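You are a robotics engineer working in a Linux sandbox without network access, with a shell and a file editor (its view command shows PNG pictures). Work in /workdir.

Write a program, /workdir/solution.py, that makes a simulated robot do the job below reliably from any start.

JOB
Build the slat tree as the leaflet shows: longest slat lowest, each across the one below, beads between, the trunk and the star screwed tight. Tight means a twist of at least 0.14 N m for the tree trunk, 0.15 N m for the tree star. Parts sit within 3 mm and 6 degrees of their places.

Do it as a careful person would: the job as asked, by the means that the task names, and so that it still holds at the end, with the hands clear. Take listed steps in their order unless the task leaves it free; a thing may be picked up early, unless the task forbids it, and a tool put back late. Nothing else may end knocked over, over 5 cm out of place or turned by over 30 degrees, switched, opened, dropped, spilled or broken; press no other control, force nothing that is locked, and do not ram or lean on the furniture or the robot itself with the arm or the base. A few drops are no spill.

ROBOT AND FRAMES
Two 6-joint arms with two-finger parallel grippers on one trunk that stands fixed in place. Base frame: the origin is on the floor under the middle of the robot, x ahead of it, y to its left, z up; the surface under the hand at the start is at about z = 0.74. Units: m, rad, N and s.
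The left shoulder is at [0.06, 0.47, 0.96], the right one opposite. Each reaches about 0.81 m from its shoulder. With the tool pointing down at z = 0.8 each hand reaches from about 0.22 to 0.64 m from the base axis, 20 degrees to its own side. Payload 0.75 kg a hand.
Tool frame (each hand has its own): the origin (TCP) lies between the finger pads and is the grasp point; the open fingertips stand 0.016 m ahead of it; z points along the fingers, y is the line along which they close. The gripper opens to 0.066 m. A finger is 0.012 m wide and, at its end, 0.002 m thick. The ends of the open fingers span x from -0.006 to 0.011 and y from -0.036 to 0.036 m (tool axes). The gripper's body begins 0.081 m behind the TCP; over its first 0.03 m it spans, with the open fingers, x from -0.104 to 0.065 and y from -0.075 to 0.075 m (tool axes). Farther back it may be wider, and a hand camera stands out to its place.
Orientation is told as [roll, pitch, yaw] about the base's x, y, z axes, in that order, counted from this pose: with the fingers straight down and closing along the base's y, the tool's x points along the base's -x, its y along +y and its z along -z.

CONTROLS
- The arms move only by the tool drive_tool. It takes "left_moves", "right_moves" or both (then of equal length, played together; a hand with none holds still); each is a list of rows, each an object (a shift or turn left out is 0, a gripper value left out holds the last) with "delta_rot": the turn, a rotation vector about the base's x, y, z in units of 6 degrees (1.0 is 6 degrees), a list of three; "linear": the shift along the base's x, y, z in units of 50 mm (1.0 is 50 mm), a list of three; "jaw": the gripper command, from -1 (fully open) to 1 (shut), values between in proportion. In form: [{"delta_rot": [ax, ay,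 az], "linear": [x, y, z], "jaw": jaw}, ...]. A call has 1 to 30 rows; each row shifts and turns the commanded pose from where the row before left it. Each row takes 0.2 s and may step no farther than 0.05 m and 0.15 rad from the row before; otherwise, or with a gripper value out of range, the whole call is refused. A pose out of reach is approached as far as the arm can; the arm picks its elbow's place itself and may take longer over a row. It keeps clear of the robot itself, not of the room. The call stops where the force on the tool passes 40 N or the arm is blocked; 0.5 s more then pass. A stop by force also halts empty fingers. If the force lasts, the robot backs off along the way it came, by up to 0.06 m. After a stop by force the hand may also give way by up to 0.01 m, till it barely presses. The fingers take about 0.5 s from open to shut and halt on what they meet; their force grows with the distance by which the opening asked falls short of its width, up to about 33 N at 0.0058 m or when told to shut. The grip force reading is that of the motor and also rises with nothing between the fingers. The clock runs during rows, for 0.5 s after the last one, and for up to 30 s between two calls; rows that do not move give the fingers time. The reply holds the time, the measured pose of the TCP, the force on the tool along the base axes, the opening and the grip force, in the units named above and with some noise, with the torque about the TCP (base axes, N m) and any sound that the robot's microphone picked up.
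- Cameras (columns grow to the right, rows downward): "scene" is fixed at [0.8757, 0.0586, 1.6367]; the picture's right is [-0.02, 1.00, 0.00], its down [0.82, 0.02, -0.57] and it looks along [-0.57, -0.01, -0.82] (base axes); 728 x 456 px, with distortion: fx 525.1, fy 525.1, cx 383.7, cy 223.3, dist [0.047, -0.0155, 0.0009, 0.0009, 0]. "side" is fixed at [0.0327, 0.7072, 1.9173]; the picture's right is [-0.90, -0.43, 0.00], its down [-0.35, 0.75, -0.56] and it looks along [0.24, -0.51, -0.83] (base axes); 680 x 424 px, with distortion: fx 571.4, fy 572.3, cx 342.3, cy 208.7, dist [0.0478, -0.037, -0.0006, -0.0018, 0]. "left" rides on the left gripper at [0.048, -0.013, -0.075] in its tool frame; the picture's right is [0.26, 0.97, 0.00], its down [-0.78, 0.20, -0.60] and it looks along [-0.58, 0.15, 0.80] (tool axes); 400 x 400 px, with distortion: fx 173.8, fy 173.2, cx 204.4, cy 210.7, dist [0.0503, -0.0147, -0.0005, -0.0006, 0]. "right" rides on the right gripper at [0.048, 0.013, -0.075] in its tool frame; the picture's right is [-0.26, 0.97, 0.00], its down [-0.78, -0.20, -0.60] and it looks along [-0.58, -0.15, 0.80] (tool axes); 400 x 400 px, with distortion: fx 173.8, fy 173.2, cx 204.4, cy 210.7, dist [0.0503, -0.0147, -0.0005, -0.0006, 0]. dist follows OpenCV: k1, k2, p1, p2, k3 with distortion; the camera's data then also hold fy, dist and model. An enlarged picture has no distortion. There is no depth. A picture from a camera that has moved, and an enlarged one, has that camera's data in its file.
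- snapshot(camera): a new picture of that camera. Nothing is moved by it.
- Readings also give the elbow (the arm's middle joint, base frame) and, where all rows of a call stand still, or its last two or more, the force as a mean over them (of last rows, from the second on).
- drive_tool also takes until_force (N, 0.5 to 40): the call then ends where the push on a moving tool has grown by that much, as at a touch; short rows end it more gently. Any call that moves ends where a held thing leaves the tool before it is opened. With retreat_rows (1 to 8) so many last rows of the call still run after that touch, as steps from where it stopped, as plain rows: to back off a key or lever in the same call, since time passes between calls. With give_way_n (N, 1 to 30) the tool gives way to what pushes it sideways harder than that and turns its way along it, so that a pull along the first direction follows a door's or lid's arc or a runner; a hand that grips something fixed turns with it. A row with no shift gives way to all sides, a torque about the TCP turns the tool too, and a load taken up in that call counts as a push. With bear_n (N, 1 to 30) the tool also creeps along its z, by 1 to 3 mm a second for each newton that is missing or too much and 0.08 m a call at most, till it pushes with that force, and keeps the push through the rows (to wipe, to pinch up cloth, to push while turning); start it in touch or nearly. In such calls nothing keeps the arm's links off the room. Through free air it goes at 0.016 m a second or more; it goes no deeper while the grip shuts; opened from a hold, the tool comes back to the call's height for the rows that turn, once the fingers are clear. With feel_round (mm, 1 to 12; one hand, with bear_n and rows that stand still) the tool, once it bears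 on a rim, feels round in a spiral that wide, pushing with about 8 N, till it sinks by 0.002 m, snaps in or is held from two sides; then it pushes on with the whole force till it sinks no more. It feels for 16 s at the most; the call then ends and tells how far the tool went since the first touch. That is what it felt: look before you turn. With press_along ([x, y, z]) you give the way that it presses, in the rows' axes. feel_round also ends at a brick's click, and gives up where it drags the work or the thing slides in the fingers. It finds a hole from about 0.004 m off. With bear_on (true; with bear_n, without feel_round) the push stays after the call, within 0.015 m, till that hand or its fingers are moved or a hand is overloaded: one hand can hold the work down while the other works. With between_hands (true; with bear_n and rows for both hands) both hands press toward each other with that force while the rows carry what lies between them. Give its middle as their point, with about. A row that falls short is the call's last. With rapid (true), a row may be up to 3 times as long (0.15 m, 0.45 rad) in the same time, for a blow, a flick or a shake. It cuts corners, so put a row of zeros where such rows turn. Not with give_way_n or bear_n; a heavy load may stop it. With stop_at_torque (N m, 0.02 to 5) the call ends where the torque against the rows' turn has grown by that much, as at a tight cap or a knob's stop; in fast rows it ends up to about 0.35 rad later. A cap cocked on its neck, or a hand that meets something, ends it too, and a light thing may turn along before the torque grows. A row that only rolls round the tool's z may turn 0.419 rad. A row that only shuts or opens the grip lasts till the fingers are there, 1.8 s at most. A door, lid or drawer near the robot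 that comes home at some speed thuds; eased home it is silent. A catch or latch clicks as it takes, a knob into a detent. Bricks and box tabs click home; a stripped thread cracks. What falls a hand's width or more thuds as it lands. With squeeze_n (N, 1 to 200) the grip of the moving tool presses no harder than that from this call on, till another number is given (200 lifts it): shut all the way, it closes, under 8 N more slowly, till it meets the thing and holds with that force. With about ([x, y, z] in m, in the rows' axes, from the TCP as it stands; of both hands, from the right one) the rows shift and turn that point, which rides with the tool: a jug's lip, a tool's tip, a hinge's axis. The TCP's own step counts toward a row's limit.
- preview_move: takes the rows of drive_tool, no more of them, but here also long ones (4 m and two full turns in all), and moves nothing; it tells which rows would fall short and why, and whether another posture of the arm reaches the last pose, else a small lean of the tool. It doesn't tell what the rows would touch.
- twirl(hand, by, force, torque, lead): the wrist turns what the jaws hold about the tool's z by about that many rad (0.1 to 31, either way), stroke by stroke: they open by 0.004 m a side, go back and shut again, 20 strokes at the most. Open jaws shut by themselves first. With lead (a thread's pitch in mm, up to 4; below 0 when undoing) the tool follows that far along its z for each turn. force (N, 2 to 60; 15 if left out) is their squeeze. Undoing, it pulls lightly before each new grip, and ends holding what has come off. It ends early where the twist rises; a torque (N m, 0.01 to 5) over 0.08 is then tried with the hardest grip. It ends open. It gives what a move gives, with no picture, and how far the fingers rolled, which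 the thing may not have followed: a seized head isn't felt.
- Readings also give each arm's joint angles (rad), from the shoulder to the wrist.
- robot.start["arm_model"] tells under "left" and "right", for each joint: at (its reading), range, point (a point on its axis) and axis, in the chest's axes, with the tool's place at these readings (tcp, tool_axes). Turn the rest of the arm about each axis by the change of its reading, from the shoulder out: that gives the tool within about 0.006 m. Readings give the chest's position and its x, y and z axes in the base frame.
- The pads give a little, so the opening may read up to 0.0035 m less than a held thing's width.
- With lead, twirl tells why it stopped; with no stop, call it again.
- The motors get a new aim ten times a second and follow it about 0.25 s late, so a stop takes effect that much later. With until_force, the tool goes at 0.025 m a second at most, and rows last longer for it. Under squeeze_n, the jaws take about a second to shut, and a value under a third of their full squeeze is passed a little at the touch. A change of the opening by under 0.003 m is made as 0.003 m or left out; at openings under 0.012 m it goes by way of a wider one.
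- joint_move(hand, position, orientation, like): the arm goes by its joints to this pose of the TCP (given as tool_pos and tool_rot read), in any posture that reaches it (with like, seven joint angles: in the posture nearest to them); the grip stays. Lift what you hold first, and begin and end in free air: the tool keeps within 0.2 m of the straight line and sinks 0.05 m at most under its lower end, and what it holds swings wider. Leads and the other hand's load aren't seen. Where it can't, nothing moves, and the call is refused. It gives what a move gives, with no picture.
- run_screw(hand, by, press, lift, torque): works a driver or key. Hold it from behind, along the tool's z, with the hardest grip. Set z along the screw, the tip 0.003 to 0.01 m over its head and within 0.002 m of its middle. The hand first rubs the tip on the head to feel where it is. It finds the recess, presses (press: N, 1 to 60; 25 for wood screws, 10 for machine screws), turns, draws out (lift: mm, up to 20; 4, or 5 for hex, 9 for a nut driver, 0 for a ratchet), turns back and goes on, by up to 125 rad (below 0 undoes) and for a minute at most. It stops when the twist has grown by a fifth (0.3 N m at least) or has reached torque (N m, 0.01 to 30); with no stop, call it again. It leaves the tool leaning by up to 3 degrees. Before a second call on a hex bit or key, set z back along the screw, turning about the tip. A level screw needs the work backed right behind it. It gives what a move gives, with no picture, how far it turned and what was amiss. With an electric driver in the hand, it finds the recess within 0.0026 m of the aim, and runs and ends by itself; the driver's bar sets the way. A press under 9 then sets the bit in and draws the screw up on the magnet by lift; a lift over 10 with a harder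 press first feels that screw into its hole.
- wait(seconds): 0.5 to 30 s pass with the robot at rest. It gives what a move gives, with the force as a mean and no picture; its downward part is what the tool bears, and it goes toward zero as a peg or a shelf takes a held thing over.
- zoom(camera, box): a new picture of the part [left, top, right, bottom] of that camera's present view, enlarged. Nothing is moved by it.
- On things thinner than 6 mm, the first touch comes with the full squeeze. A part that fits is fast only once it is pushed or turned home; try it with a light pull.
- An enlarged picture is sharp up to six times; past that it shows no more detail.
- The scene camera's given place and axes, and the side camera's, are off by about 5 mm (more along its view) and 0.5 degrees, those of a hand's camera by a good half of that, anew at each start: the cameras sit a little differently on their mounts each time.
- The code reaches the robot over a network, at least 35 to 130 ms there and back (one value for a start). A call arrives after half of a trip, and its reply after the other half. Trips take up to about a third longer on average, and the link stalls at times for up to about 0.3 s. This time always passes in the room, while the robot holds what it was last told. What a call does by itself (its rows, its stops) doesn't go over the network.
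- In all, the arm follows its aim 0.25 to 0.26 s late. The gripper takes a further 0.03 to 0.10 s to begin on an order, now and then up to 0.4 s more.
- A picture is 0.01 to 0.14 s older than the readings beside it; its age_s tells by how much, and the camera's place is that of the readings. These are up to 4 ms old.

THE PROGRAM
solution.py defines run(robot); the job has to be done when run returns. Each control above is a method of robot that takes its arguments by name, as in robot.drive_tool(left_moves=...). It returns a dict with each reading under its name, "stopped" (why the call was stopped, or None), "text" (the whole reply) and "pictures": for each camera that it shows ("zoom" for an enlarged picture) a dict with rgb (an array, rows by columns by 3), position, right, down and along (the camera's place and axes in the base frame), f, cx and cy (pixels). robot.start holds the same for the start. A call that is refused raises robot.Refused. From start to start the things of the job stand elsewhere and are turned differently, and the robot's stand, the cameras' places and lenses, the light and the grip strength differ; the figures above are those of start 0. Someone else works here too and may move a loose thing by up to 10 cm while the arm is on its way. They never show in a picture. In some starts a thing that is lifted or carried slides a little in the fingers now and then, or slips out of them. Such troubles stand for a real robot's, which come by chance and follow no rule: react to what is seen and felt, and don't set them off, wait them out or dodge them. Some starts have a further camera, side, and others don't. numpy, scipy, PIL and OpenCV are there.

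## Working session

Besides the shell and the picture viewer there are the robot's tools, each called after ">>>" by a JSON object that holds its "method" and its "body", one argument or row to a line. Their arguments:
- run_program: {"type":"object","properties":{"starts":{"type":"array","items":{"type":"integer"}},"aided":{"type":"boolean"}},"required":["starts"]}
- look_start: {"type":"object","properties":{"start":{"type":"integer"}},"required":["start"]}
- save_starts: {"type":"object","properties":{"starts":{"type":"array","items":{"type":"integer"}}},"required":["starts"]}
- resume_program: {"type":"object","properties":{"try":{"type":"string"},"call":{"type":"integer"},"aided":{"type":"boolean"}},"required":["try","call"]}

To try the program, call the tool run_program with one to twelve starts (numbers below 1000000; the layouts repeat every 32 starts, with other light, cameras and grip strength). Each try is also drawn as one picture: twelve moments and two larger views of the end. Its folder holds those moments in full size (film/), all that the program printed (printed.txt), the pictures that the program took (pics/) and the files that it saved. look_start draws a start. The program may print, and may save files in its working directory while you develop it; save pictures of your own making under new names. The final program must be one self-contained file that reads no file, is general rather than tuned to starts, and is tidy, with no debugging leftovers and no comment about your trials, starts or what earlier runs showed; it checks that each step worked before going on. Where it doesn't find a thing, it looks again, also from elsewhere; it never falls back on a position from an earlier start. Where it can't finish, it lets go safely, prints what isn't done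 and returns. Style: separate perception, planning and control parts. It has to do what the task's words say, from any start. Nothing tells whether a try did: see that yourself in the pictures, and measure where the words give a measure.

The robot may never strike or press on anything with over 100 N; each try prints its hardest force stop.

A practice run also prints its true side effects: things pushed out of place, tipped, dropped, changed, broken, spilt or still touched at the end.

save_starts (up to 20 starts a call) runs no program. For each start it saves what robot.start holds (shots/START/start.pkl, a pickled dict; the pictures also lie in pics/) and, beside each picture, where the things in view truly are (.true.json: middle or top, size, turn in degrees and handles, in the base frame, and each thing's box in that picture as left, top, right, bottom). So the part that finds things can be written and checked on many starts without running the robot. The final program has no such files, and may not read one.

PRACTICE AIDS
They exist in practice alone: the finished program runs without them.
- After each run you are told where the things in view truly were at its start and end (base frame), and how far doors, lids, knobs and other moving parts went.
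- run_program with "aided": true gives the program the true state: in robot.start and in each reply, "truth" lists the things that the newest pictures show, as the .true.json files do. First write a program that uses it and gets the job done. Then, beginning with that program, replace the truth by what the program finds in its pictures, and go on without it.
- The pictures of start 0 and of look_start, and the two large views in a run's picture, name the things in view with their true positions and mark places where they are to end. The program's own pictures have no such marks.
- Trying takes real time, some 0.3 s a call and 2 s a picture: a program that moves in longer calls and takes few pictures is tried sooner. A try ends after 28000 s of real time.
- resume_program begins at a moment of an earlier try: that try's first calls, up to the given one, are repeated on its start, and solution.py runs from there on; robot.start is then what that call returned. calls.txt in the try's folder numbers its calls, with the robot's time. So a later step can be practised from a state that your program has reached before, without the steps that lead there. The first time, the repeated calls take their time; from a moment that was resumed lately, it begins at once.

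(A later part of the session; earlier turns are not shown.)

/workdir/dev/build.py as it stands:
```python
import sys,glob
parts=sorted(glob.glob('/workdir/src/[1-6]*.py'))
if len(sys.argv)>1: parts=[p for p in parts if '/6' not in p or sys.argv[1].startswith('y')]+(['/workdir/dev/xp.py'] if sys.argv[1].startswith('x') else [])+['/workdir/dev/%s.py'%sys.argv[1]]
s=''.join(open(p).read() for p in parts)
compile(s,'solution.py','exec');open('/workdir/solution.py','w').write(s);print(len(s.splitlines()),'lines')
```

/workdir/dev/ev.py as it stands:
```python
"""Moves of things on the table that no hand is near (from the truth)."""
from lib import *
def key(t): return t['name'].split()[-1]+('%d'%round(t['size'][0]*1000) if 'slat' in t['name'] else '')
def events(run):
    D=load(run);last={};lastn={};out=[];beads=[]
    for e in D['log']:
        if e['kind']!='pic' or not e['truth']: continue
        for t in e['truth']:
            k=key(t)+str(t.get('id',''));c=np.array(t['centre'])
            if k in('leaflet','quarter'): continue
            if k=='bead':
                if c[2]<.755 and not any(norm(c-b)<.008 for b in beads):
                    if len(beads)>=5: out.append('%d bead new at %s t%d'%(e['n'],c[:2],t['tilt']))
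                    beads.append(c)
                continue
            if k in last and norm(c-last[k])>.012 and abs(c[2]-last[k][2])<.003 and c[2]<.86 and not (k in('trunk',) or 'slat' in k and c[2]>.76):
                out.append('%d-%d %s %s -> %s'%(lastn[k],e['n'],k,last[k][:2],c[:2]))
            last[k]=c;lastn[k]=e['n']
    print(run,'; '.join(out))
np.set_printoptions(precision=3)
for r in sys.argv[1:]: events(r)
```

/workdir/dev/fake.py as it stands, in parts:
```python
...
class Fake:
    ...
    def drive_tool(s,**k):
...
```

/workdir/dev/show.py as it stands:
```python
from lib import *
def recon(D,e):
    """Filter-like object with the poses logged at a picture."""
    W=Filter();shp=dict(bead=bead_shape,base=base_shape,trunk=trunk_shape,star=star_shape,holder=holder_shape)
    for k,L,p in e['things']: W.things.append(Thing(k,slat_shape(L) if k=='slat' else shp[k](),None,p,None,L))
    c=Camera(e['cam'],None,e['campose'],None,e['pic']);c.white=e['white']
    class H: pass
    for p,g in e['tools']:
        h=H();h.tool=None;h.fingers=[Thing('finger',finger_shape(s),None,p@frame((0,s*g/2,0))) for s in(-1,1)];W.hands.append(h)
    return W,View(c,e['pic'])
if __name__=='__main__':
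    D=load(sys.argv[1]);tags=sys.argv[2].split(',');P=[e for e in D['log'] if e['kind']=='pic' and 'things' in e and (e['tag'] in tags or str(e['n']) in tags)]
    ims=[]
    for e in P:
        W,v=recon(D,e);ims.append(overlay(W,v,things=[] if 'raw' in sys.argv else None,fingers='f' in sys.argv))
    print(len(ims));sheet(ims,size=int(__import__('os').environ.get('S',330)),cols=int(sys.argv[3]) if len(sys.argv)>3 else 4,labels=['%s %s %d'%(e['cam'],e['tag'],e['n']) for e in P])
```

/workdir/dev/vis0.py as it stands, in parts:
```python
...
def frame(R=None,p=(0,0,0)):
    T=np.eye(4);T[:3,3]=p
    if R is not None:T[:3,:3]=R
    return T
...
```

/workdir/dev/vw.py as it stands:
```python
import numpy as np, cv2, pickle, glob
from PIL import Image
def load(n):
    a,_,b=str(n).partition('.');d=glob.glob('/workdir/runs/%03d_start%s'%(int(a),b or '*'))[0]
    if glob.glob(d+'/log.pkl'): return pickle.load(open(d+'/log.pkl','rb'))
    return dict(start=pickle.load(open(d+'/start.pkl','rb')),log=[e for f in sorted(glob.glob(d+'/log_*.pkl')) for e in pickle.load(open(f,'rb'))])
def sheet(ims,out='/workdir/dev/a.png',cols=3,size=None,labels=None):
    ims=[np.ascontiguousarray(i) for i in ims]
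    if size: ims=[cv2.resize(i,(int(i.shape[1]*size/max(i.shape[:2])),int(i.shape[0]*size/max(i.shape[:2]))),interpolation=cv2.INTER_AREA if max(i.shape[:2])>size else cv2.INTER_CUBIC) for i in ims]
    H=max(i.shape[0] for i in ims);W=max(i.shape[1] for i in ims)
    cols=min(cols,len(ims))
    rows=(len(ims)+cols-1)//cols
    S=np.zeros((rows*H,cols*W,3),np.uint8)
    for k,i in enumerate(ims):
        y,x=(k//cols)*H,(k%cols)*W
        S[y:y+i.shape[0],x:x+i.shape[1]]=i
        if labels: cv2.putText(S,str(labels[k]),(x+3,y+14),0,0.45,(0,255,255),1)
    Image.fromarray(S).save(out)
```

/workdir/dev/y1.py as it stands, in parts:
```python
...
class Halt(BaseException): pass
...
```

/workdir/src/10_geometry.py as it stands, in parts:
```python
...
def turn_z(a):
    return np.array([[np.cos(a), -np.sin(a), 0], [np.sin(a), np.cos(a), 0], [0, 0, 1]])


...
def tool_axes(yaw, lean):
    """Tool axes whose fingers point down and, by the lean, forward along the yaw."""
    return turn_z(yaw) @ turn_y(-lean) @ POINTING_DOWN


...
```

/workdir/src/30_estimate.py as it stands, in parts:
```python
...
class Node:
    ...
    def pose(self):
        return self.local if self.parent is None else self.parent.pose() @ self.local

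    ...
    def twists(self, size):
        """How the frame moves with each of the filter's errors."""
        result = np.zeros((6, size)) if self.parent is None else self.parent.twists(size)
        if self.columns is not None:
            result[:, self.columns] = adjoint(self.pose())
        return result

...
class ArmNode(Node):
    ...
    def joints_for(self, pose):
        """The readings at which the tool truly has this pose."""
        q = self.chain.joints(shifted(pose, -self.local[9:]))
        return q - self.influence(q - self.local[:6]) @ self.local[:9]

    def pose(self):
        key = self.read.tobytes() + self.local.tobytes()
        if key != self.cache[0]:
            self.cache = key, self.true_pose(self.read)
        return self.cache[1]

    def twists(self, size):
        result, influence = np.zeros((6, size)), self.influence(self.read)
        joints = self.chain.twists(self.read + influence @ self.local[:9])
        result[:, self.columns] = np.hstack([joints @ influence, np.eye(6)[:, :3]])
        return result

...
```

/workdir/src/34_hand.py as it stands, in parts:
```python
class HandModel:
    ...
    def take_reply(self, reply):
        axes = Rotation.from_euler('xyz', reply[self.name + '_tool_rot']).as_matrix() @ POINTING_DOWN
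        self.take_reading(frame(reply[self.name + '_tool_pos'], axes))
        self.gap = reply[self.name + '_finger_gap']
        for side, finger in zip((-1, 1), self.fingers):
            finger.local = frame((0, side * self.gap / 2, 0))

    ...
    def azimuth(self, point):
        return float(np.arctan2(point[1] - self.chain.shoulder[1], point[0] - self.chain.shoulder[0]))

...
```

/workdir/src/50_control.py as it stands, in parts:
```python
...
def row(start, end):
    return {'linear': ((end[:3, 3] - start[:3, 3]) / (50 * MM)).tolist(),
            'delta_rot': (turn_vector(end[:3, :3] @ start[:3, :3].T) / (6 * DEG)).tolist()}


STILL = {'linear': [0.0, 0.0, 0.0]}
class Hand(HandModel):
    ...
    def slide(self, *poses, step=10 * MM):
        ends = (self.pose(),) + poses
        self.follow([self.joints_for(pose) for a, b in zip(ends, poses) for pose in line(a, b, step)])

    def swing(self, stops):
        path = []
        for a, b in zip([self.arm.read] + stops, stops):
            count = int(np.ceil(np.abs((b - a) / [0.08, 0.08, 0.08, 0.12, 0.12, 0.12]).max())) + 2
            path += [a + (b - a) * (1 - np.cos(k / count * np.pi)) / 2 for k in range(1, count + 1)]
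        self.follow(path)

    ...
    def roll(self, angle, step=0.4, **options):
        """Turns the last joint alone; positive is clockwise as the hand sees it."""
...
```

```bash
cd /workdir; grep -n "SETBACK\|!!" runs/022_start42/trace.txt | head -30; awk '$1>=770 && $1<=850' runs/022_start42/trace.txt | cut -c1-150
```

```text
514: 821  1339    SETBACK the slat does not go over its pin
562: 893  1424    SETBACK the slat does not go over its pin
690:1059  1707   !! stopped in row 19 (right hand): the torque grew by the amount asked; the commanded pose is now the measured one []
711:1091  1770    SETBACK a slat is not square to the one below
732:1119  1812    SETBACK a slat is not square to the one below
753:1147  1855    SETBACK a slat is not square to the one below
774:1175  1898    SETBACK a slat is not square to the one below
795:1203  1940    SETBACK a slat is not square to the one below
816:1232  1982    SETBACK a slat is not square to the one below
 770  1275    . lez 0.4mm 0.0deg SL3 sl9 be9 tr9 0.2s
 774  1281    . riz 0.1mm 0.0deg SL2 be9 tr9 0.2s
 775  1281    . lez 0.1mm 0.0deg SL8 tr9 0.1s
 777  1284    . riz 0.1mm 0.0deg SL2 be9 tr9 0.2s
 780  1288    line_up (True, '[-0.1  0.7 -0. ]')
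 781  1290    press left [-0. -0. -4.] lag [ 0.2  0.3 -3.9] z 950.8
 782  1291    press left [-0. -0. -3.] lag [ 0.2  0.4 -6.9] z 950.8
 783  1293    press left [-0. -0. -3.] lag [ 0.2  0.4 -9.9] z 950.8
 784  1294    press left [-0. -0. -3.] lag [  0.2   1.1 -12.9] z 950.9
 785  1294    . riz 0.1mm 0.0deg SL4 sl9 be8 tr9 0.2s
 786  1294    . lez 0.2mm 0.0deg SL3 sl9 be9 tr9 0.3s
 792  1304    . riz 0.1mm 0.0deg SL5 be9 tr9 0.2s
 793  1304    . lez 0.3mm 0.0deg SL8 tr9 0.1s
 795  1306    . riz 0.1mm 0.0deg SL2 be9 tr9 0.1s
 798  1311    line_up (True, '[-0.6 -0.1 -1.6]')
 799  1312    press left [-0.  -0.  -5.6] lag [ 0.4  1.1 -4.1] z 951.0
 800  1314    press left [-0. -0. -3.] lag [ 0.4  1.6 -7.2] z 951.1
 801  1315    press left [-0. -0. -3.] lag [ -0.    2.3 -10. ] z 950.9
 802  1317    press left [-0. -0. -3.] lag [ -0.1   2.4 -12.9] z 950.8
 803  1317    . riz 0.0mm 0.0deg SL4 sl9 be8 tr9 0.2s
 804  1317    . lez 0.2mm 0.0deg SL3 sl9 be9 tr9 0.2s
 808  1324    . riz 0.1mm 0.0deg SL3 be9 tr9 0.1s
 809  1324    . lez 0.5mm 0.1deg SL8 tr9 0.1s
 812  1327    . riz 0.1mm 0.0deg SL2 be9 tr9 0.1s
 814  1330    line_up (True, '[0.2 0.3 0.1]')
 815  1332    press left [-0.  -0.  -3.9] lag [-0.2  0.5 -4. ] z 950.9
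 816  1333    press left [-0. -0. -3.] lag [-0.5  1.  -7. ] z 950.9
 817  1335    press left [-0. -0. -3.] lag [ -0.5   1.4 -10. ] z 950.9
 818  1336    press left [-0. -0. -3.] lag [ -0.6   1.1 -12.9] z 950.8
 819  1336    . riz 0.0mm 0.0deg SL4 sl9 be8 tr9 0.2s
 820  1336    . lez 0.2mm 0.0deg SL3 sl9 be9 tr9 0.2s
 821  1339    SETBACK the slat does not go over its pin
 821  1339  look_again
 823  1344   locate_tree
 827  1344   . sc 0.1mm 0.0deg ho9 ba9 sl9 sl9 SL4 sl9 sl8 be9 st9 tr9 0.6s
 827  1344   . si 0.5mm 0.0deg ho9 ba9 sl9 sl9 sl9 sl7 sl8 SL5 be9 st9 tr9 0.6s
 828  1344   . scz 0.1mm 0.0deg ho9 ba8 sl9 sl9 SL1 sl9 sl9 be8 be9 be8 be9 st8 tr8 0.4s
 829  1344   . scz 0.1mm 0.0deg ho9 ba9 sl9 SL3 sl9 tr9 0.2s
 830  1344   . scz 0.1mm 0.0deg ho9 ba9 sl9 sl9 SL1 sl9 sl9 be8 be8 be9 be8 be9 st7 tr8 0.4s
 831  1344   . scz 0.0mm 0.0deg ho9 ba9 sl9 SL2 sl9 tr8 0.2s
 831  1344   = holder(3,4) base(3,4) slat65(3,4) slat90(3,3) slat140(3,4) slat190(-2,4) slat165(3,4) slat115(3,4) bead(3,4) bead(3,4) bead(3,3) bead(3
 831  1344  add_layer 10
 831  1344   thread left base 0.005
 834  1354    . le 0.3mm 0.1deg sl9 sl8 SL5 be9 tr9 0.2s
 835  1354    . lez 0.2mm 0.1deg sl9 sl9 sl9 be9 tr9 0.1s
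 838  1358    . riz 0.1mm 0.1deg SL4 be9 tr9 0.1s
 839  1358    . lez 0.3mm 0.0deg sl9 tr9 0.1s
 842  1362    . riz 0.0mm 0.0deg SL3 be9 tr9 0.1s
 845  1366    line_up (False, '[-1.1 -0.9 -2.8]')
 849  1372    . riz 0.0mm 0.0deg SL4 be9 tr9 0.1s
 850  1372    . lez 0.2mm 0.0deg SL9 tr9 0.1s
```

```bash
cd /workdir/dev; S=400 python show.py 22.42 774,775,785,786,827,830 3; python - <<'E'
from vw import *
D=load('22.42')
for e in D['log']:
    if e['kind']=='pic' and e['n'] in(774,786,830,1085):
        print(e['n'],[(t['name'][-5:],round(t['size'][0]*1000),np.round(t['centre'],4).tolist(),round(t['yaw']),round(t['tilt'])) for t in e['truth'] if 'slat' in t['name'] or 'trunk' in t['name']])
        print('   est',[(k,round(L*1000),np.round(p[:3,3],4).tolist(),round(np.degrees(np.arctan2(p[1,0],p[0,0]))),round(np.degrees(np.arccos(p[2,2])))) for k,L,p in e['things'] if k in('slat','trunk')])
E
```

```text
6
774 [(' slat', 190, [0.36, -0.061, 0.805], 156, 0), (' slat', 165, [0.36, -0.061, 0.83], -118, 0), (' slat', 140, [0.36, -0.061, 0.856], 151, 0), (' slat', 115, [0.36, -0.061, 0.882], -118, 0), (' slat', 90, [0.36, -0.061, 0.908], 151, 0), (' slat', 65, [0.358, -0.063, 0.971], -118, 0), ('trunk', 26, [0.36, -0.061, 0.858], -141, 0)]
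   est [('slat', 65, [0.3567, -0.059, 0.965], -118, 1), ('slat', 90, [0.3578, -0.0602, 0.9024], 152, 0), ('slat', 140, [0.3584, -0.0605, 0.8507], 151, 0), ('slat', 190, [0.3582, -0.0604, 0.7987], -28, 1), ('slat', 165, [0.3583, -0.0608, 0.8251], 63, 1), ('slat', 115, [0.3576, -0.0606, 0.8765], -118, 0), ('trunk', 0, [0.3579, -0.0604, 0.7648], 107, 0)]
786 [(' slat', 190, [0.36, -0.061, 0.805], 156, 0), (' slat', 165, [0.36, -0.061, 0.831], -118, 0), (' slat', 140, [0.36, -0.061, 0.856], 151, 0), (' slat', 115, [0.36, -0.062, 0.882], -118, 0), (' slat', 90, [0.36, -0.062, 0.908], 151, 0), (' slat', 65, [0.358, -0.066, 0.957], -118, 1), ('trunk', 26, [0.36, -0.061, 0.858], -141, 0)]
   est [('slat', 65, [0.3565, -0.0627, 0.9517], -117, 0), ('slat', 90, [0.3581, -0.0604, 0.9023], 152, 0), ('slat', 140, [0.3588, -0.0607, 0.8507], 151, 0), ('slat', 190, [0.3586, -0.0606, 0.7987], -28, 1), ('slat', 165, [0.3587, -0.061, 0.8251], 63, 1), ('slat', 115, [0.358, -0.0607, 0.8765], -118, 0), ('trunk', 0, [0.3583, -0.0605, 0.7648], 107, 0)]
830 [(' slat', 190, [0.36, -0.061, 0.805], 156, 0), (' slat', 165, [0.36, -0.061, 0.83], -118, 0), (' slat', 140, [0.36, -0.061, 0.856], 151, 0), (' slat', 115, [0.36, -0.061, 0.882], -118, 0), (' slat', 90, [0.36, -0.062, 0.908], 152, 0), (' slat', 65, [0.356, -0.061, 0.99], -119, 0), ('trunk', 26, [0.36, -0.061, 0.858], -141, 0), ('older', 150, [0.552, -0.088, 0.748], -77, 0)]
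   est [('slat', 65, [0.3553, -0.0572, 0.9822], -118, 1), ('slat', 90, [0.3576, -0.0597, 0.9023], 152, 0), ('slat', 140, [0.358, -0.0597, 0.8507], 152, 0), ('slat', 190, [0.3585, -0.0593, 0.7987], -27, 1), ('slat', 165, [0.3583, -0.0596, 0.8251], 63, 1), ('slat', 115, [0.3576, -0.0599, 0.8764], -118, 0), ('trunk', 0, [0.358, -0.0596, 0.7648], 108, 0)]
```

View /workdir/dev/a.png

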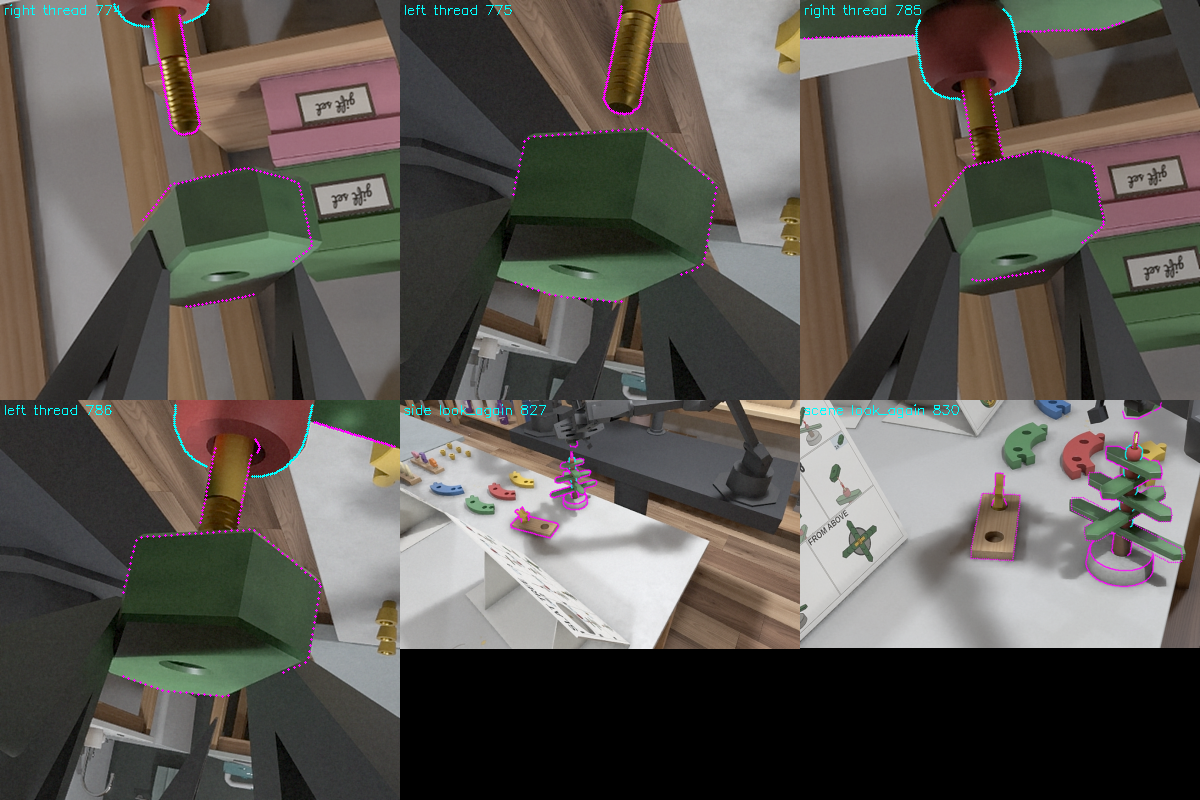

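```bash
cd /workdir/dev; cat lib.py; cat d1.py; grep -n "SETBACK\|!!" ../runs/022_start44/trace.txt | head -8; python - <<'E'
from vw import *
np.set_printoptions(precision=1,suppress=True)
for r in (32,33,35,36,37,38,41,42):
    D=load('22.%d'%r);L=D['log'];out=[]
    for a,b in zip(L,L[1:]):
        if a['kind']=='move' and a['tag'] in('regrip','set_trunk','screw_trunk') and 'right_moves' in a['args'] and a['args']['right_moves'][0].get('jaw')==1 and a['r']['right_finger_gap']<.008:
            out.append(str(np.array(a['r']['right_contact_force'])))
    print(r,' '.join(out))
E
```

```text
import glob,pickle,sys,numpy as np,cv2
from vw import load,sheet
for _f in sorted(glob.glob('/workdir/src/[1-6]*.py')): exec(compile(open(_f).read(),_f,'exec'))
np.set_printoptions(precision=2,suppress=True,linewidth=200)
def overlay(W,view,things=None,scale=1,fingers=False,gamma=0.75):
    im=(255*np.clip(view.rgb/255,0,1)**gamma).astype(np.uint8)
    if scale!=1: im=cv2.resize(im,None,fx=scale,fy=scale,interpolation=cv2.INTER_CUBIC)
    im=np.ascontiguousarray(im)
    def dot(p,c): cv2.circle(im,tuple(int(v) for v in np.round((p+.5)*scale-.5)),1 if scale>1 or view.lens.focal[0]>400 else 0,c,-1)
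    for t in W.traces(view,W.things if things is None else things):
        for p in view.pixels(carry(t.thing.pose(),t.points)): dot(p,(255,0,255) if t.piece.paint!='red' else (0,255,255))
    if fingers:
        for h in W.hands:
            for f in h.fingers:
                for s in f.solids:
                    for p in view.pixels(carry(f.pose(),outline(view,f,s,300)[0])): dot(p,(255,255,0))
    return im
def from_truth(W,truth,flat=0.4,yaw=0.4):
    for t in truth:
        n=t['name'];z=TABLE_Z;L=0
        if n=='tree slat': L=t['size'][0];k,sh='slat',slat_shape(L)
        elif n=='barrel bead': k,sh='bead',bead_shape()
        elif n=='cast stone base': k,sh='base',base_shape()
        elif n=='tree trunk': k,sh,z='trunk',trunk_shape(),TABLE_Z+TRUNK_SEAT
        elif n=='tree star': k,sh,z='star',star_shape(),TABLE_Z+STAR_SEAT
        elif n=='trunk holder': k,sh='holder',holder_shape()
        else: continue
        W.enter(Thing(k,sh,W.allot(spread(flat,yaw,0.05,0.03)),frame(t['centre'][:2]+[z],turn_z(t['yaw']*DEG)),None,L))
"""Shows matched (cyan) and unmatched (magenta) outline points of one kind, with things at the truth."""
from lib import *
from show import recon
def setup(D,e):
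    W=Filter();W.hands=[]
    class H:
        def body_balls(s,q): return np.zeros((1,4))
        class arm: read=None
    for p,g in e['tools']:
        h=H();h.tool=None;h.fingers=[Thing('finger',finger_shape(s),None,p@frame((0,s*g/2,0))) for s in(-1,1)];W.hands.append(h)
    c=W.enter(Camera(e['cam'],W.allot(spread(3,.5,3,.5)),e['campose'],None,e['pic']));c.white=e['white']
    return W,View(c,e['pic'])
def marks(W,v,t,scale):
    im=np.ascontiguousarray(cv2.resize((255*np.clip(v.rgb/255,0,1)**.75).astype(np.uint8),None,fx=scale,fy=scale,interpolation=cv2.INTER_CUBIC));P=[];txt=[]
    for tr in W.traces(v,[t]):
        px=v.pixels(carry(t.pose(),tr.points));off,found=v.find_edges(tr.piece.paint,px,tr.normals,np.full(len(px),3.))
        ok=found&(np.abs(off)<1.2+1.2*tr.noise(v));txt.append('%s %d/%d'%(tr.piece.paint[:2],ok.sum(),len(ok)))
        for p,o,f in zip(px,ok,found): cv2.circle(im,tuple(int(a) for a in np.round((p+.5)*scale-.5)),1,(0,255,255) if o else (255,255,0) if f else (255,0,255),-1);P.append(p)
    if not P: return None,''
    P=np.array(P)*scale;m=(P.max(0)+P.min(0))/2;h=(P.max(0)-P.min(0)).max()/2+12
    return im[max(0,int(m[1]-h)):int(m[1]+h),max(0,int(m[0]-h)):int(m[0]+h)],' '.join(txt)
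if __name__=='__main__':
  ims=[];L=[]
  for spec in sys.argv[2:]:
    run,_,ns=spec.partition(':');D=load(run);T={}
    for e in D['log']:
        for t in (e.get('truth') or []): T[t['name'],round(t['centre'][0],3),round(t['centre'][1],3)]=t
    for e in D['log']:
        if e['kind']=='pic' and 'things' in e and (not ns or str(e['n']) in ns.split(',')):
            W,v=setup(D,e);from_truth(W,T.values());W.update(v,W.things)
            for t in W.things:
                if t.kind+('%d'%round(t.length*1000) if t.length else '')==sys.argv[1]:
                    im,txt=marks(W,v,t,3)
                    if im is not None: ims.append(im);L.append('%s %d %s %s'%(run,e['n'],e['cam'][:2],txt))
  sheet(ims,cols=5,size=330,labels=L)
210: 328   558    SETBACK the bead is not where it was
229: 353   593    !! stopped in row 8 (right hand): the held thing left the tool; the commanded pose is now the measured one ['heard: thud']
230: 353   593    SETBACK the bead slipped out of the right hand
446: 676  1052    SETBACK the bead does not go over its pin
473: 708  1090   !! None ['heard: thud']
474: 709  1093   !! None ['heard: thud, thud']
477: 711  1093   SETBACK the bead is not in its place
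504: 743  1136   SETBACK no bead is to be seen
32 [3.7 5.3 6. ] [ -7.5 -11.4  -0.5] [-3.  -5.1  0.1] [ 0.4 -0.9  3.4] [4.5 6.2 5.2] [2.4 2.6 3.8]
33 [ 1.  -1.2  6.6] [-1.  -2.4 -0.7] [ 2.5  5.3 -0.3] [2.8 5.3 7.1] [-1.1 -1.7 -3.5] [5.7 7.3 2.6] [-0.1  0.6 -0.9] [ 5.1  9.8 -0.2] [ 6.7 10.7  0.5]
35 [1.5 1.3 5.3] [ -5.8 -11.2   0. ] [5.8 8.2 3.9] [1.9 2.  3.4] [5.1 7.6 4.3] [-2.3 -3.4  0.5]
36 [ 0.2 -0.3  5.7] [-2.4 -4.2 -0.8] [2.5 3.9 3.1] [3.5 5.2 2.9] [3.5 5.8 6.3] [ 0.8  1.4 -0.3]
37 [ 0.5 -1.2  7.3] [-3.1 -4.5 -0.5] [4.5 5.8 2.3] [ 2.   3.8 -0.4] [ 7.3  9.9 -0.6] [ 7.  10.2 -0.9] [7.  9.6 0.4] [5.1 5.8 4.2] [5.6 6.6 0. ] [-4.6 -6.1  0.4]
38 [-2.8 -4.3  0.6] [1.6 2.4 0.6] [ 3.4  4.3 -0.3] [5.4 9.1 1.4] [1.5 2.6 0.4]
41 [-3.2 -3.8  2.9] [-9.1 -9.1 -0.1] [4.  1.9 2.8] [2.2 2.4 6.8] [-3.  -3.3  0.9] [2.2 2.7 0. ]
42 [1.2 2.1 6.7] [-2.4 -5.2 -0.5] [-3.  -4.8 -1.5] [3.7 4.7 1.8] [-2.  -5.4  0.9] [ 1.7  2.8 -0.9]
```

```bash
cd /workdir; cat > dev/opt.py <<'E'
def HOOK(job,spy):
    h=job.right;r=spy.r
    def send(rows):
        a=r.drive_tool(right_moves=rows);h.take_reply(a);return np.array(a['right_contact_force']),np.array(a['right_ft_torque']),np.array(a['right_tool_pos'])
    for place,lean in (((0.36,-0.06,0.915),0),((0.36,-0.06,0.98),0)):
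        place=np.array(place);az=h.azimuth(place);B=turn_z(az)
        h.swing([h.joints_for(frame(place+(0,0,.03),tool_axes(az+2.5,lean)))]);h.slide(frame(place,tool_axes(az+2.5,lean)))
        F0,T0,P0=send([STILL]*3);print('start',F0@B,T0@B*10,h.sense)
        K=np.array([50,80,80,20,20,5.])
        for it in range(4):
            J=h.chain.twists(h.arm.read);p=h.reading[:3,3];Jv=J[:3]+np.cross(J[3:].T,p).T
            tau=Jv.T@F0+J[3:].T@T0
            dq=tau/K;dq[5]=0
            rw=row(h.chain.pose(h.arm.read),h.chain.pose(h.arm.read+dq))
            F,T,P=send([rw]+[STILL]*3);t2=Jv.T@F+J[3:].T@T
            print(' null',dq*1000,'tau*10',tau*10,'->',t2*10,F@B,'moved',(P-P0)@B*1000);F0,T0,P0=F,T,P
        for j in range(5):
            for s in (1,-1):
                dq=np.zeros(6);dq[j]=s*[.0015,.005,.005,.003,.003][j]
                F,T,P=send([row(h.chain.pose(h.arm.read),h.chain.pose(h.arm.read+dq))]+[STILL]*6);t1=Jv.T@F0+J[3:].T@T0;t2=Jv.T@F+J[3:].T@T
                print(' j',j,s,'K',(t1-t2)/dq[j],'moved',(P-P0)@B*1000);F0,T0,P0=F,T,P
        h.roll(4.5);F,T,P=send([STILL]*3);print('rolled',F@B,(P-P0)@B*1000)
    raise Halt()
E
python dev/build.py y1; : > dev/opt.tmp
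```

```text
2415 lines
```

>>> {"method": "run_program", "body": {
  "starts": [19]
}}

```text
start 19: the program ran to its end; ended at 60 s after 25 calls; force stops 0; side effects: none; picture: runs/023_start19/film.png
truly, at the start (base frame, m): cast stone base middle [0.357, -0.018, 0.758], turned -49.0 degrees; tree slat middle [0.366, 0.179, 0.745], turned -94.0 degrees; barrel bead middle [0.221, -0.077, 0.747], turned -161.0 degrees; tree slat middle [0.549, 0.13, 0.745], turned -88.0 degrees; barrel bead middle [0.288, -0.121, 0.747], turned 62.0 degrees; tree slat middle [0.255, 0.235, 0.745], turned -97.0 degrees; barrel bead middle [0.322, -0.233, 0.747], turned 144.0 degrees; tree slat middle [0.48, 0.17, 0.745], turned -93.0 degrees; barrel bead middle [0.433, -0.152, 0.747], turned -178.0 degrees; tree slat middle [0.314, 0.193, 0.745], turned -97.0 degrees; barrel bead middle [0.392, -0.242, 0.747], turned -155.0 degrees; tree slat middle [0.43, 0.188, 0.745], turned -89.0 degrees; tree trunk middle [0.54, -0.215, 0.838], turned 161.0 degrees; tree star middle [0.514, -0.291, 0.781], turned -109.0 degrees; trunk holder middle [0.527, -0.253, 0.748], turned -109.0 degrees; ring quarter middle [0.276, -0.435, 0.749], turned -92.0 degrees
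truly, at the end (base frame, m): cast stone base middle [0.357, -0.018, 0.758], turned -49.0 degrees; tree slat middle [0.366, 0.179, 0.745], turned -94.0 degrees; barrel bead middle [0.221, -0.077, 0.747], turned -161.0 degrees; tree slat middle [0.549, 0.13, 0.745], turned -88.0 degrees; barrel bead middle [0.288, -0.121, 0.747], turned 62.0 degrees; tree slat middle [0.255, 0.235, 0.745], turned -97.0 degrees; barrel bead middle [0.322, -0.233, 0.747], turned 144.0 degrees; tree slat middle [0.48, 0.17, 0.745], turned -93.0 degrees; barrel bead middle [0.433, -0.152, 0.747], turned -178.0 degrees; tree slat middle [0.314, 0.193, 0.745], turned -97.0 degrees; barrel bead middle [0.392, -0.242, 0.747], turned -155.0 degrees; tree slat middle [0.43, 0.188, 0.745], turned -89.0 degrees; tree trunk middle [0.54, -0.215, 0.838], turned 161.0 degrees; tree star middle [0.514, -0.291, 0.781], turned -109.0 degrees; trunk holder middle [0.527, -0.253, 0.748], turned -109.0 degrees; leaflet middle [0.721, -0.015, 0.873], turned -96.0 degrees
start [-0.1 -0.3  2.5] [ 0.5  1.4 -0.6] [ 1.  1.  1. -1. -1. -1.]
 null [ -4.6 -14.1  -7.   -0.4   8.1   0. ] tau*10 [ -2.3 -11.3  -5.6  -0.1   1.6   0.6] -> [ 0.8 -1.3 -4.3  1.2 -4.1  0.5] [ 1.2  0.2 -0.2] moved [-0.7 -0.7 -0.2]
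 null [  1.5  -1.6  -5.4   6.1 -20.6   0. ] tau*10 [ 0.8 -1.3 -4.3  1.2 -4.1  0.5] -> [-1.4  8.1  5.9 -0.4  2.3  0.1] [-0.2 -0.3 -1.2] moved [3.8 0.9 2.1]
 null [-2.8 10.2  7.4 -1.9 11.5  0. ] tau*10 [-1.4  8.1  5.9 -0.4  2.3  0.1] -> [  0.1 -11.  -12.4   0.1  -6.   -0.1] [ 2.4 -0.   1.7] moved [-2.3 -1.1 -2.4]
 null [  0.2 -13.7 -15.6   0.6 -29.8   0. ] tau*10 [  0.1 -11.  -12.5   0.1  -6.   -0.1] -> [ 2.3  8.9  0.4  0.6 -3.2  0.3] [ 2.2  0.5 -1.7] moved [ 8.  -0.2  3.5]
 j 0 1 K [274.8 338.3 387.8  81.4 159.    6.7] moved [ 0.2 -0.1  0.4]
 j 0 -1 K [-93.3 221.6 225.9 -70.9  81.9 -20. ] moved [0.  0.  0.4]
 j 1 1 K [ -95.8   15.2 -193.2  -36.5 -131.3   -0.2] moved [ 0.1 -0.2  0.3]
 j 1 -1 K [   5.2  -38.  -151.4   -4.3  -67.8    1.8] moved [-0.1  0.9  0.3]
 j 2 1 K [ 14.1 231.3 444.2   3.8 266.9   6. ] moved [ 0.5 -0.6 -0.5]
 j 2 -1 K [ 26.1 204.7 397.7   7.1 204.9   6.1] moved [-0.1  0.   0.2]
 j 3 1 K [ 50.2  -6.  -22.2  17.9  -5.6 -10. ] moved [0.  0.  0.2]
 j 3 -1 K [-26.  333.5 611.7   9.7 350.8  -6.6] moved [-0.2 -0.   0.2]
 j 4 1 K [ 24.2 388.  763.4   1.5 426.1   0.1] moved [0.  0.  0.2]
 j 4 -1 K [ 30.1 321.1 519.4 -10.3 258.4 -13.2] moved [0.2 0.1 0.4]
rolled [15.2 -0.9  0.2] [ 1.   0.7 -6.5]
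start [15.   0.2  1. ] [-1.2  1.8  0. ] [-1. -1.  1.  1. -1. -1.]
Traceback (most recent call last):
  File "solution.py", line 2406, in run
    if HOOK: HOOK(job,spy)
             ~~~~^^^^^^^^^
  File "<string>", line 15, in HOOK
  File "<string>", line 4, in send
Refused: row 1 steps farther than a row can; nothing moved

calls 7 sim 58 real 26 cpu 0
```

```bash
cd /workdir/dev; : > opt.py; python - <<'E'
from vw import *
np.set_printoptions(precision=1,suppress=True)
for r in (32,35,37,41):
    D=load('22.%d'%r);L=[e for e in D['log'] if e['kind']=='move'];print(r)
    k=0
    for a,b in zip(L,L[1:]):
        if b['tag']=='regrip' and 'right_moves' in b['args'] and 'delta_rot' in b['args']['right_moves'][0] and 'linear' not in b['args']['right_moves'][0] and k<6:
            k+=1;az=np.arctan2(a['r']['right_tool_pos'][1]+.47,a['r']['right_tool_pos'][0]-.06);B=np.array([[np.cos(az),-np.sin(az),0],[np.sin(az),np.cos(az),0],[0,0,1]])
            print(' ',b['n'],np.array(a['r']['right_contact_force'])@B,'->',np.array(b['r']['right_contact_force'])@B,'moved',(np.array(b['r']['right_tool_pos'])-a['r']['right_tool_pos'])@B*1000,'dq',(np.array(b['r']['right_joint angles'])-a['r']['right_joint angles'])*1000)
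E
```

```text
32
  139 [-1.1 -0.3  1.1] -> [-5.9 -0.   0.4] moved [-0.5 -0.1  0.4] dq [    0.     5.     0.    -9.    -2.    14. -5093.]
  149 [-11.    0.5  -1.6] -> [-0.1  0.2  0.9] moved [ 1.  -1.  -0.1] dq [   -2.     2.     0.    -5.    -3.     2. -5095.]
  159 [-7.5 -0.4 -1.6] -> [-3.1 -0.2  0.3] moved [ 0.7 -0.1  4.6] dq [    0.     0.     0.   -14.    -2.    14. -5088.]
  169 [-9.8  0.8 -2.5] -> [-6.2 -0.1 -1. ] moved [ 0.3 -2.3 -0.4] dq [   -4.     0.     0.     1.    -2.    -2. -5091.]
  179 [-1.2 -0.2 -0.7] -> [-0.2  0.2  0.9] moved [0.6 0.4 2.4] dq [   -2.     2.     0.    -9.     3.     7. -5094.]
  707 [-5.1 -0.8 -4.2] -> [11.1 -0.6  2.3] moved [ 0.7 -0.1  0.5] dq [    0.     0.     0.    -2.    -1.    -2. -3129.]
35
  167 [-9.8  0.1 -1.4] -> [-11.6  -0.   -2.2] moved [ 0.  -1.   0.9] dq [   -4.    12.     0.   -24.     2.    27. -5091.]
  177 [-9.6 -0.1 -2.5] -> [-2.   0.4  0.2] moved [ 2.  -0.4  1.7] dq [   -2.     7.     0.   -16.     0.     9. -5093.]
  187 [-9.2  0.1 -1.7] -> [-1.6  0.5  0.1] moved [ 1.6 -1.1  1.9] dq [   -2.     3.     0.   -14.     2.     9. -5087.]
  197 [-9.8 -0.8 -2.8] -> [-2.7 -0.4  0.1] moved [1.3 0.4 1.4] dq [    0.     8.     0.   -19.     0.    16. -5091.]
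  207 [-7.7  0.3 -2.7] -> [-3.9  0.6  0.1] moved [-0.1 -0.1  4.5] dq [    1.     1.     0.   -20.    -2.    22. -5087.]
  747 [ 2.3 -0.2 -0.6] -> [-9.8  0.7 -4.3] moved [-0.1  0.1  3.8] dq [   -4.     0.     0.   -12.    10.    13. -3141.]
37
  209 [-3.7 -0.4 -1.5] -> [-9.8 -0.4 -2. ] moved [-1.5  0.4  2.2] dq [   -4.     0.     0.   -11.    10.    21. -5098.]
  219 [-7.4  0.3 -1.9] -> [-6.7  0.5  0.2] moved [-0.2 -1.3  1.9] dq [   -4.     0.     0.    -7.     4.     9. -5092.]
  243 [-1.5  0.6 -0.8] -> [5.7 0.2 1.6] moved [1.1 0.7 0.3] dq [    5.    16.     0.   -29.   -10.    32. -5079.]
  253 [-8.9  0.1 -2.1] -> [ 6.8 -0.2  1.7] moved [ 2.4 -1.1  0.9] dq [    0.    17.     0.   -31.    -7.    26. -5088.]
  263 [-2.2  0.7 -2. ] -> [ 5.9 -0.1  1.8] moved [ 3.8 -2.8  6.1] dq [   -3.     9.     0.   -37.    -5.    30. -5091.]
  273 [-0.6  0.  -0.8] -> [4.5 0.  1.4] moved [3.8 0.2 6.2] dq [    4.    12.     0.   -40.    -5.    36. -5086.]
41
  203 [-9.4 -0.4 -1.6] -> [-10.    0.2  -1.4] moved [-1.3  0.3 -0.1] dq [   -2.     5.     0.    -5.     2.    14. -5095.]
  213 [-8.8  0.7 -0.7] -> [-11.8   0.6  -1. ] moved [ 0.8 -1.5  1.3] dq [   -3.     7.     0.   -15.     2.    14. -5093.]
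  239 [-11.7  -0.5  -2.1] -> [ 8.  -0.1  2. ] moved [ 2.   1.1 -1.2] dq [    3.    30.     0.   -49.    -3.    46. -5089.]
  284 [-5.3  0.9  0.2] -> [ 4.9 -0.8  0.9] moved [ 0.9 -2.  -3.5] dq [   -2.    26.     0.   -33.    -7.    35. -5089.]
  294 [-10.3   0.1  -2.6] -> [10.3 -0.2  1.3] moved [ 2.4 -0.1 -1. ] dq [    1.    25.     0.   -39.    -2.    33. -5088.]
  1008 [ 4.   0.4 -0.1] -> [-6.7  0.  -1. ] moved [-1.2  0.8  7.9] dq [   -5.    22.     0.   -61.    21.    68. -3144.]
```

```bash
cd /workdir/dev; python ev.py 22.32 22.33 22.35 22.36 22.37 22.38 22.39 22.40 22.41 22.42 22.43 22.44; python - <<'E'
from vw import *
for r in (32,33,35,36,38,41,42):
    D=load('22.%d'%r);out=[];cur={}
    for e in D['log']:
        if e['kind']=='pic' and e['truth']:
            for t in e['truth']:
                if 'slat' in t['name'] and t['centre'][2]>.8: cur[round(t['size'][0]*1000)]=t['yaw']
                if t['name'] in('tree star','tree trunk','cast stone base'): cur[t['name'][-4:]]=t['yaw']
            if 65 in cur and e['tag'] in('regrip','check_tree','hold_down','locate_tree','square'):
                s=' '.join('%d'%((cur[L]-cur[190]+45)%90-45) for L in(165,140,115,90,65))+' |%d %d'%((cur[190]-cur['runk'])%180,(cur['runk']-cur['base'])%360)
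                if not out or out[-1][1]!=s: out.append((e['n'],s))
    print(r,out)
E
grep -h -A1 "wrench" ../runs/022_start3[2568]/trace.txt | grep -c wrench; for r in 32 33 35 36 38 41 42; do echo $r $(grep -c "wrench" ../runs/022_start$r/trace.txt) $(grep "stroke" ../runs/022_start$r/trace.txt | grep -o "z [0-9.]*" | tr -d 'z\n'); done
```

```text
22.32 52 bead new at [ 0.287 -0.189] t0; 66-68 base [0.32  0.051] -> [ 0.34  -0.037]
22.33 52 bead new at [ 0.389 -0.178] t0; 78 bead new at [ 0.429 -0.156] t0; 262-285 base [ 0.325 -0.048] -> [ 0.337 -0.054]
22.35 53 bead new at [ 0.288 -0.192] t0; 80 bead new at [ 0.467 -0.112] t0; 569-573 slat90 [0.339 0.256] -> [0.357 0.303]
22.36 53 bead new at [ 0.458 -0.142] t0; 329 bead new at [ 0.426 -0.012] t0
22.37 32 bead new at [0.331 0.049] t0; 68 bead new at [0.271 0.065] t0; 93 bead new at [ 0.431 -0.013] t0; 117 bead new at [0.312 0.086] t0; 132-135 base [0.386 0.112] -> [ 0.334 -0.075]; 350 bead new at [0.308 0.094] t0
22.38 52 bead new at [0.343 0.132] t0; 76 bead new at [ 0.327 -0.208] t0; 90-92 base [0.409 0.044] -> [ 0.336 -0.04 ]
22.39 280-284 slat165 [0.652 0.226] -> [0.652 0.277]
22.40 52 bead new at [ 0.287 -0.219] t0; 66-68 base [0.396 0.003] -> [ 0.366 -0.059]; 93-96 base [ 0.37  -0.062] -> [ 0.424 -0.021]
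22.41 54 bead new at [0.285 0.041] t0; 58 bead new at [ 0.322 -0.084] t0; 78 bead new at [ 0.484 -0.178] t0; 115 bead new at [ 0.285 -0.178] t0
22.42 55 bead new at [0.349 0.095] t0; 79 bead new at [ 0.485 -0.166] t0; 104 bead new at [ 0.447 -0.206] t0; 118-120 base [0.562 0.093] -> [ 0.362 -0.061]
22.43 42-44 base [ 0.39  -0.038] -> [ 0.336 -0.04 ]
22.44 327 bead new at [ 0.361 -0.128] t0; 356 bead new at [0.602 0.089] t90; 710 bead new at [ 0.267 -0.015] t90
32 [(693, '0 2 1 -2 0 |134 226'), (732, '-1 1 0 -2 -1 |135 226'), (740, '-1 1 0 -2 -1 |134 226'), (748, '-1 1 0 -2 -1 |134 227'), (756, '-1 1 0 -2 -1 |135 226'), (774, '-1 1 0 -3 -2 |134 222'), (790, '0 1 1 -3 -2 |134 222'), (805, '-1 1 0 -3 -2 |135 221')]
33 [(839, '-1 0 -1 0 0 |6 249'), (907, '0 0 -1 1 0 |6 249'), (922, '0 0 0 1 0 |6 249'), (930, '0 1 0 1 0 |6 248'), (938, '0 0 -1 1 -2 |6 249'), (946, '0 0 0 1 -2 |6 249'), (954, '0 1 0 2 -1 |6 248'), (962, '0 0 0 1 -2 |6 249'), (987, '0 0 0 1 -3 |6 237')]
35 [(733, '0 -1 -1 -1 1 |111 19'), (756, '1 -1 -1 -1 2 |110 20'), (764, '1 -1 0 0 3 |110 20'), (772, '0 -1 -1 -1 2 |111 19'), (796, '1 -1 -1 -1 3 |111 19'), (813, '1 -1 -1 -2 1 |110 19')]
36 [(792, '2 -1 2 1 2 |91 338'), (799, '2 -1 2 0 1 |91 338'), (807, '2 -1 2 1 2 |91 338'), (823, '2 0 2 1 2 |91 338'), (830, '1 -1 1 0 1 |92 338'), (851, '2 -1 1 0 2 |91 338'), (870, '1 -1 1 -1 -1 |92 332')]
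38 [(900, '1 -1 2 0 1 |0 86'), (915, '1 -1 1 0 0 |1 85'), (939, '1 -1 1 0 0 |0 86'), (947, '1 0 2 0 1 |0 86'), (955, '1 -1 2 0 -1 |0 86'), (963, '0 -1 1 -1 -2 |1 85'), (980, '0 -1 1 -1 -3 |1 85')]
41 [(995, '1 -1 0 0 2 |99 3'), (1009, '1 -1 0 0 2 |100 2'), (1057, '0 -1 0 0 1 |100 2'), (1077, '1 -1 0 -1 -1 |100 1')]
42 [(824, '-4 -5 -4 -4 -5 |117 120'), (896, '-4 -5 -4 -4 -3 |117 120'), (993, '-3 -5 -4 -4 -3 |117 120'), (1000, '-4 -5 -4 -4 -3 |117 120'), (1008, '-3 -5 -4 -4 -5 |117 120'), (1016, '-3 -5 -4 -4 -7 |117 120'), (1032, '-4 -5 -5 -5 -8 |118 120'), (1040, '-4 -5 -5 -5 -9 |118 120'), (1047, '-3 -5 -4 -4 -8 |117 120'), (1055, '-4 -5 -5 -5 -8 |118 120'), (1074, '-4 -5 -5 -6 -10 |117 114'), (1090, '-4 -5 -5 -6 -10 |118 114'), (1118, '-4 -5 -5 -6 -10 |117 115'), (1231, '-4 -6 -5 -6 -10 |118 114')]
4
32 1 29.4 28.7 27.7 26.8 25.7 24.9 178.3 177.0 176.9 176.8 176.4 176.1 175.8 175.5
33 1 28.5 28.7 28.0 27.8 27.0 26.1 26.0 25.9 24.9 178.2 178.0 177.8 177.0 176.5 176.0 175.4 175.1
35 1 29.0 28.6 27.7 26.7 25.7 25.2 178.6 177.5 177.2 176.3 175.7 175.1 174.8 174.2
36 1 29.4 28.6 27.6 26.6 25.5 24.7 178.8 178.1 177.8 177.1 176.5 175.9 175.5 174.8
38 1 29.8 28.5 27.5 26.5 25.5 24.6 178.8 177.8 178.2 177.7 177.1 176.3 175.7 175.2
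41 1 31.7 31.1 31.0 26.5 25.4 24.5 178.4 178.5 178.1 177.5 176.8 176.2 175.7 175.2
42 1 29.8 28.7 27.9 26.9 25.9 25.0 178.3 176.9 176.7 176.2 175.4 174.7 174.1 173.6
```

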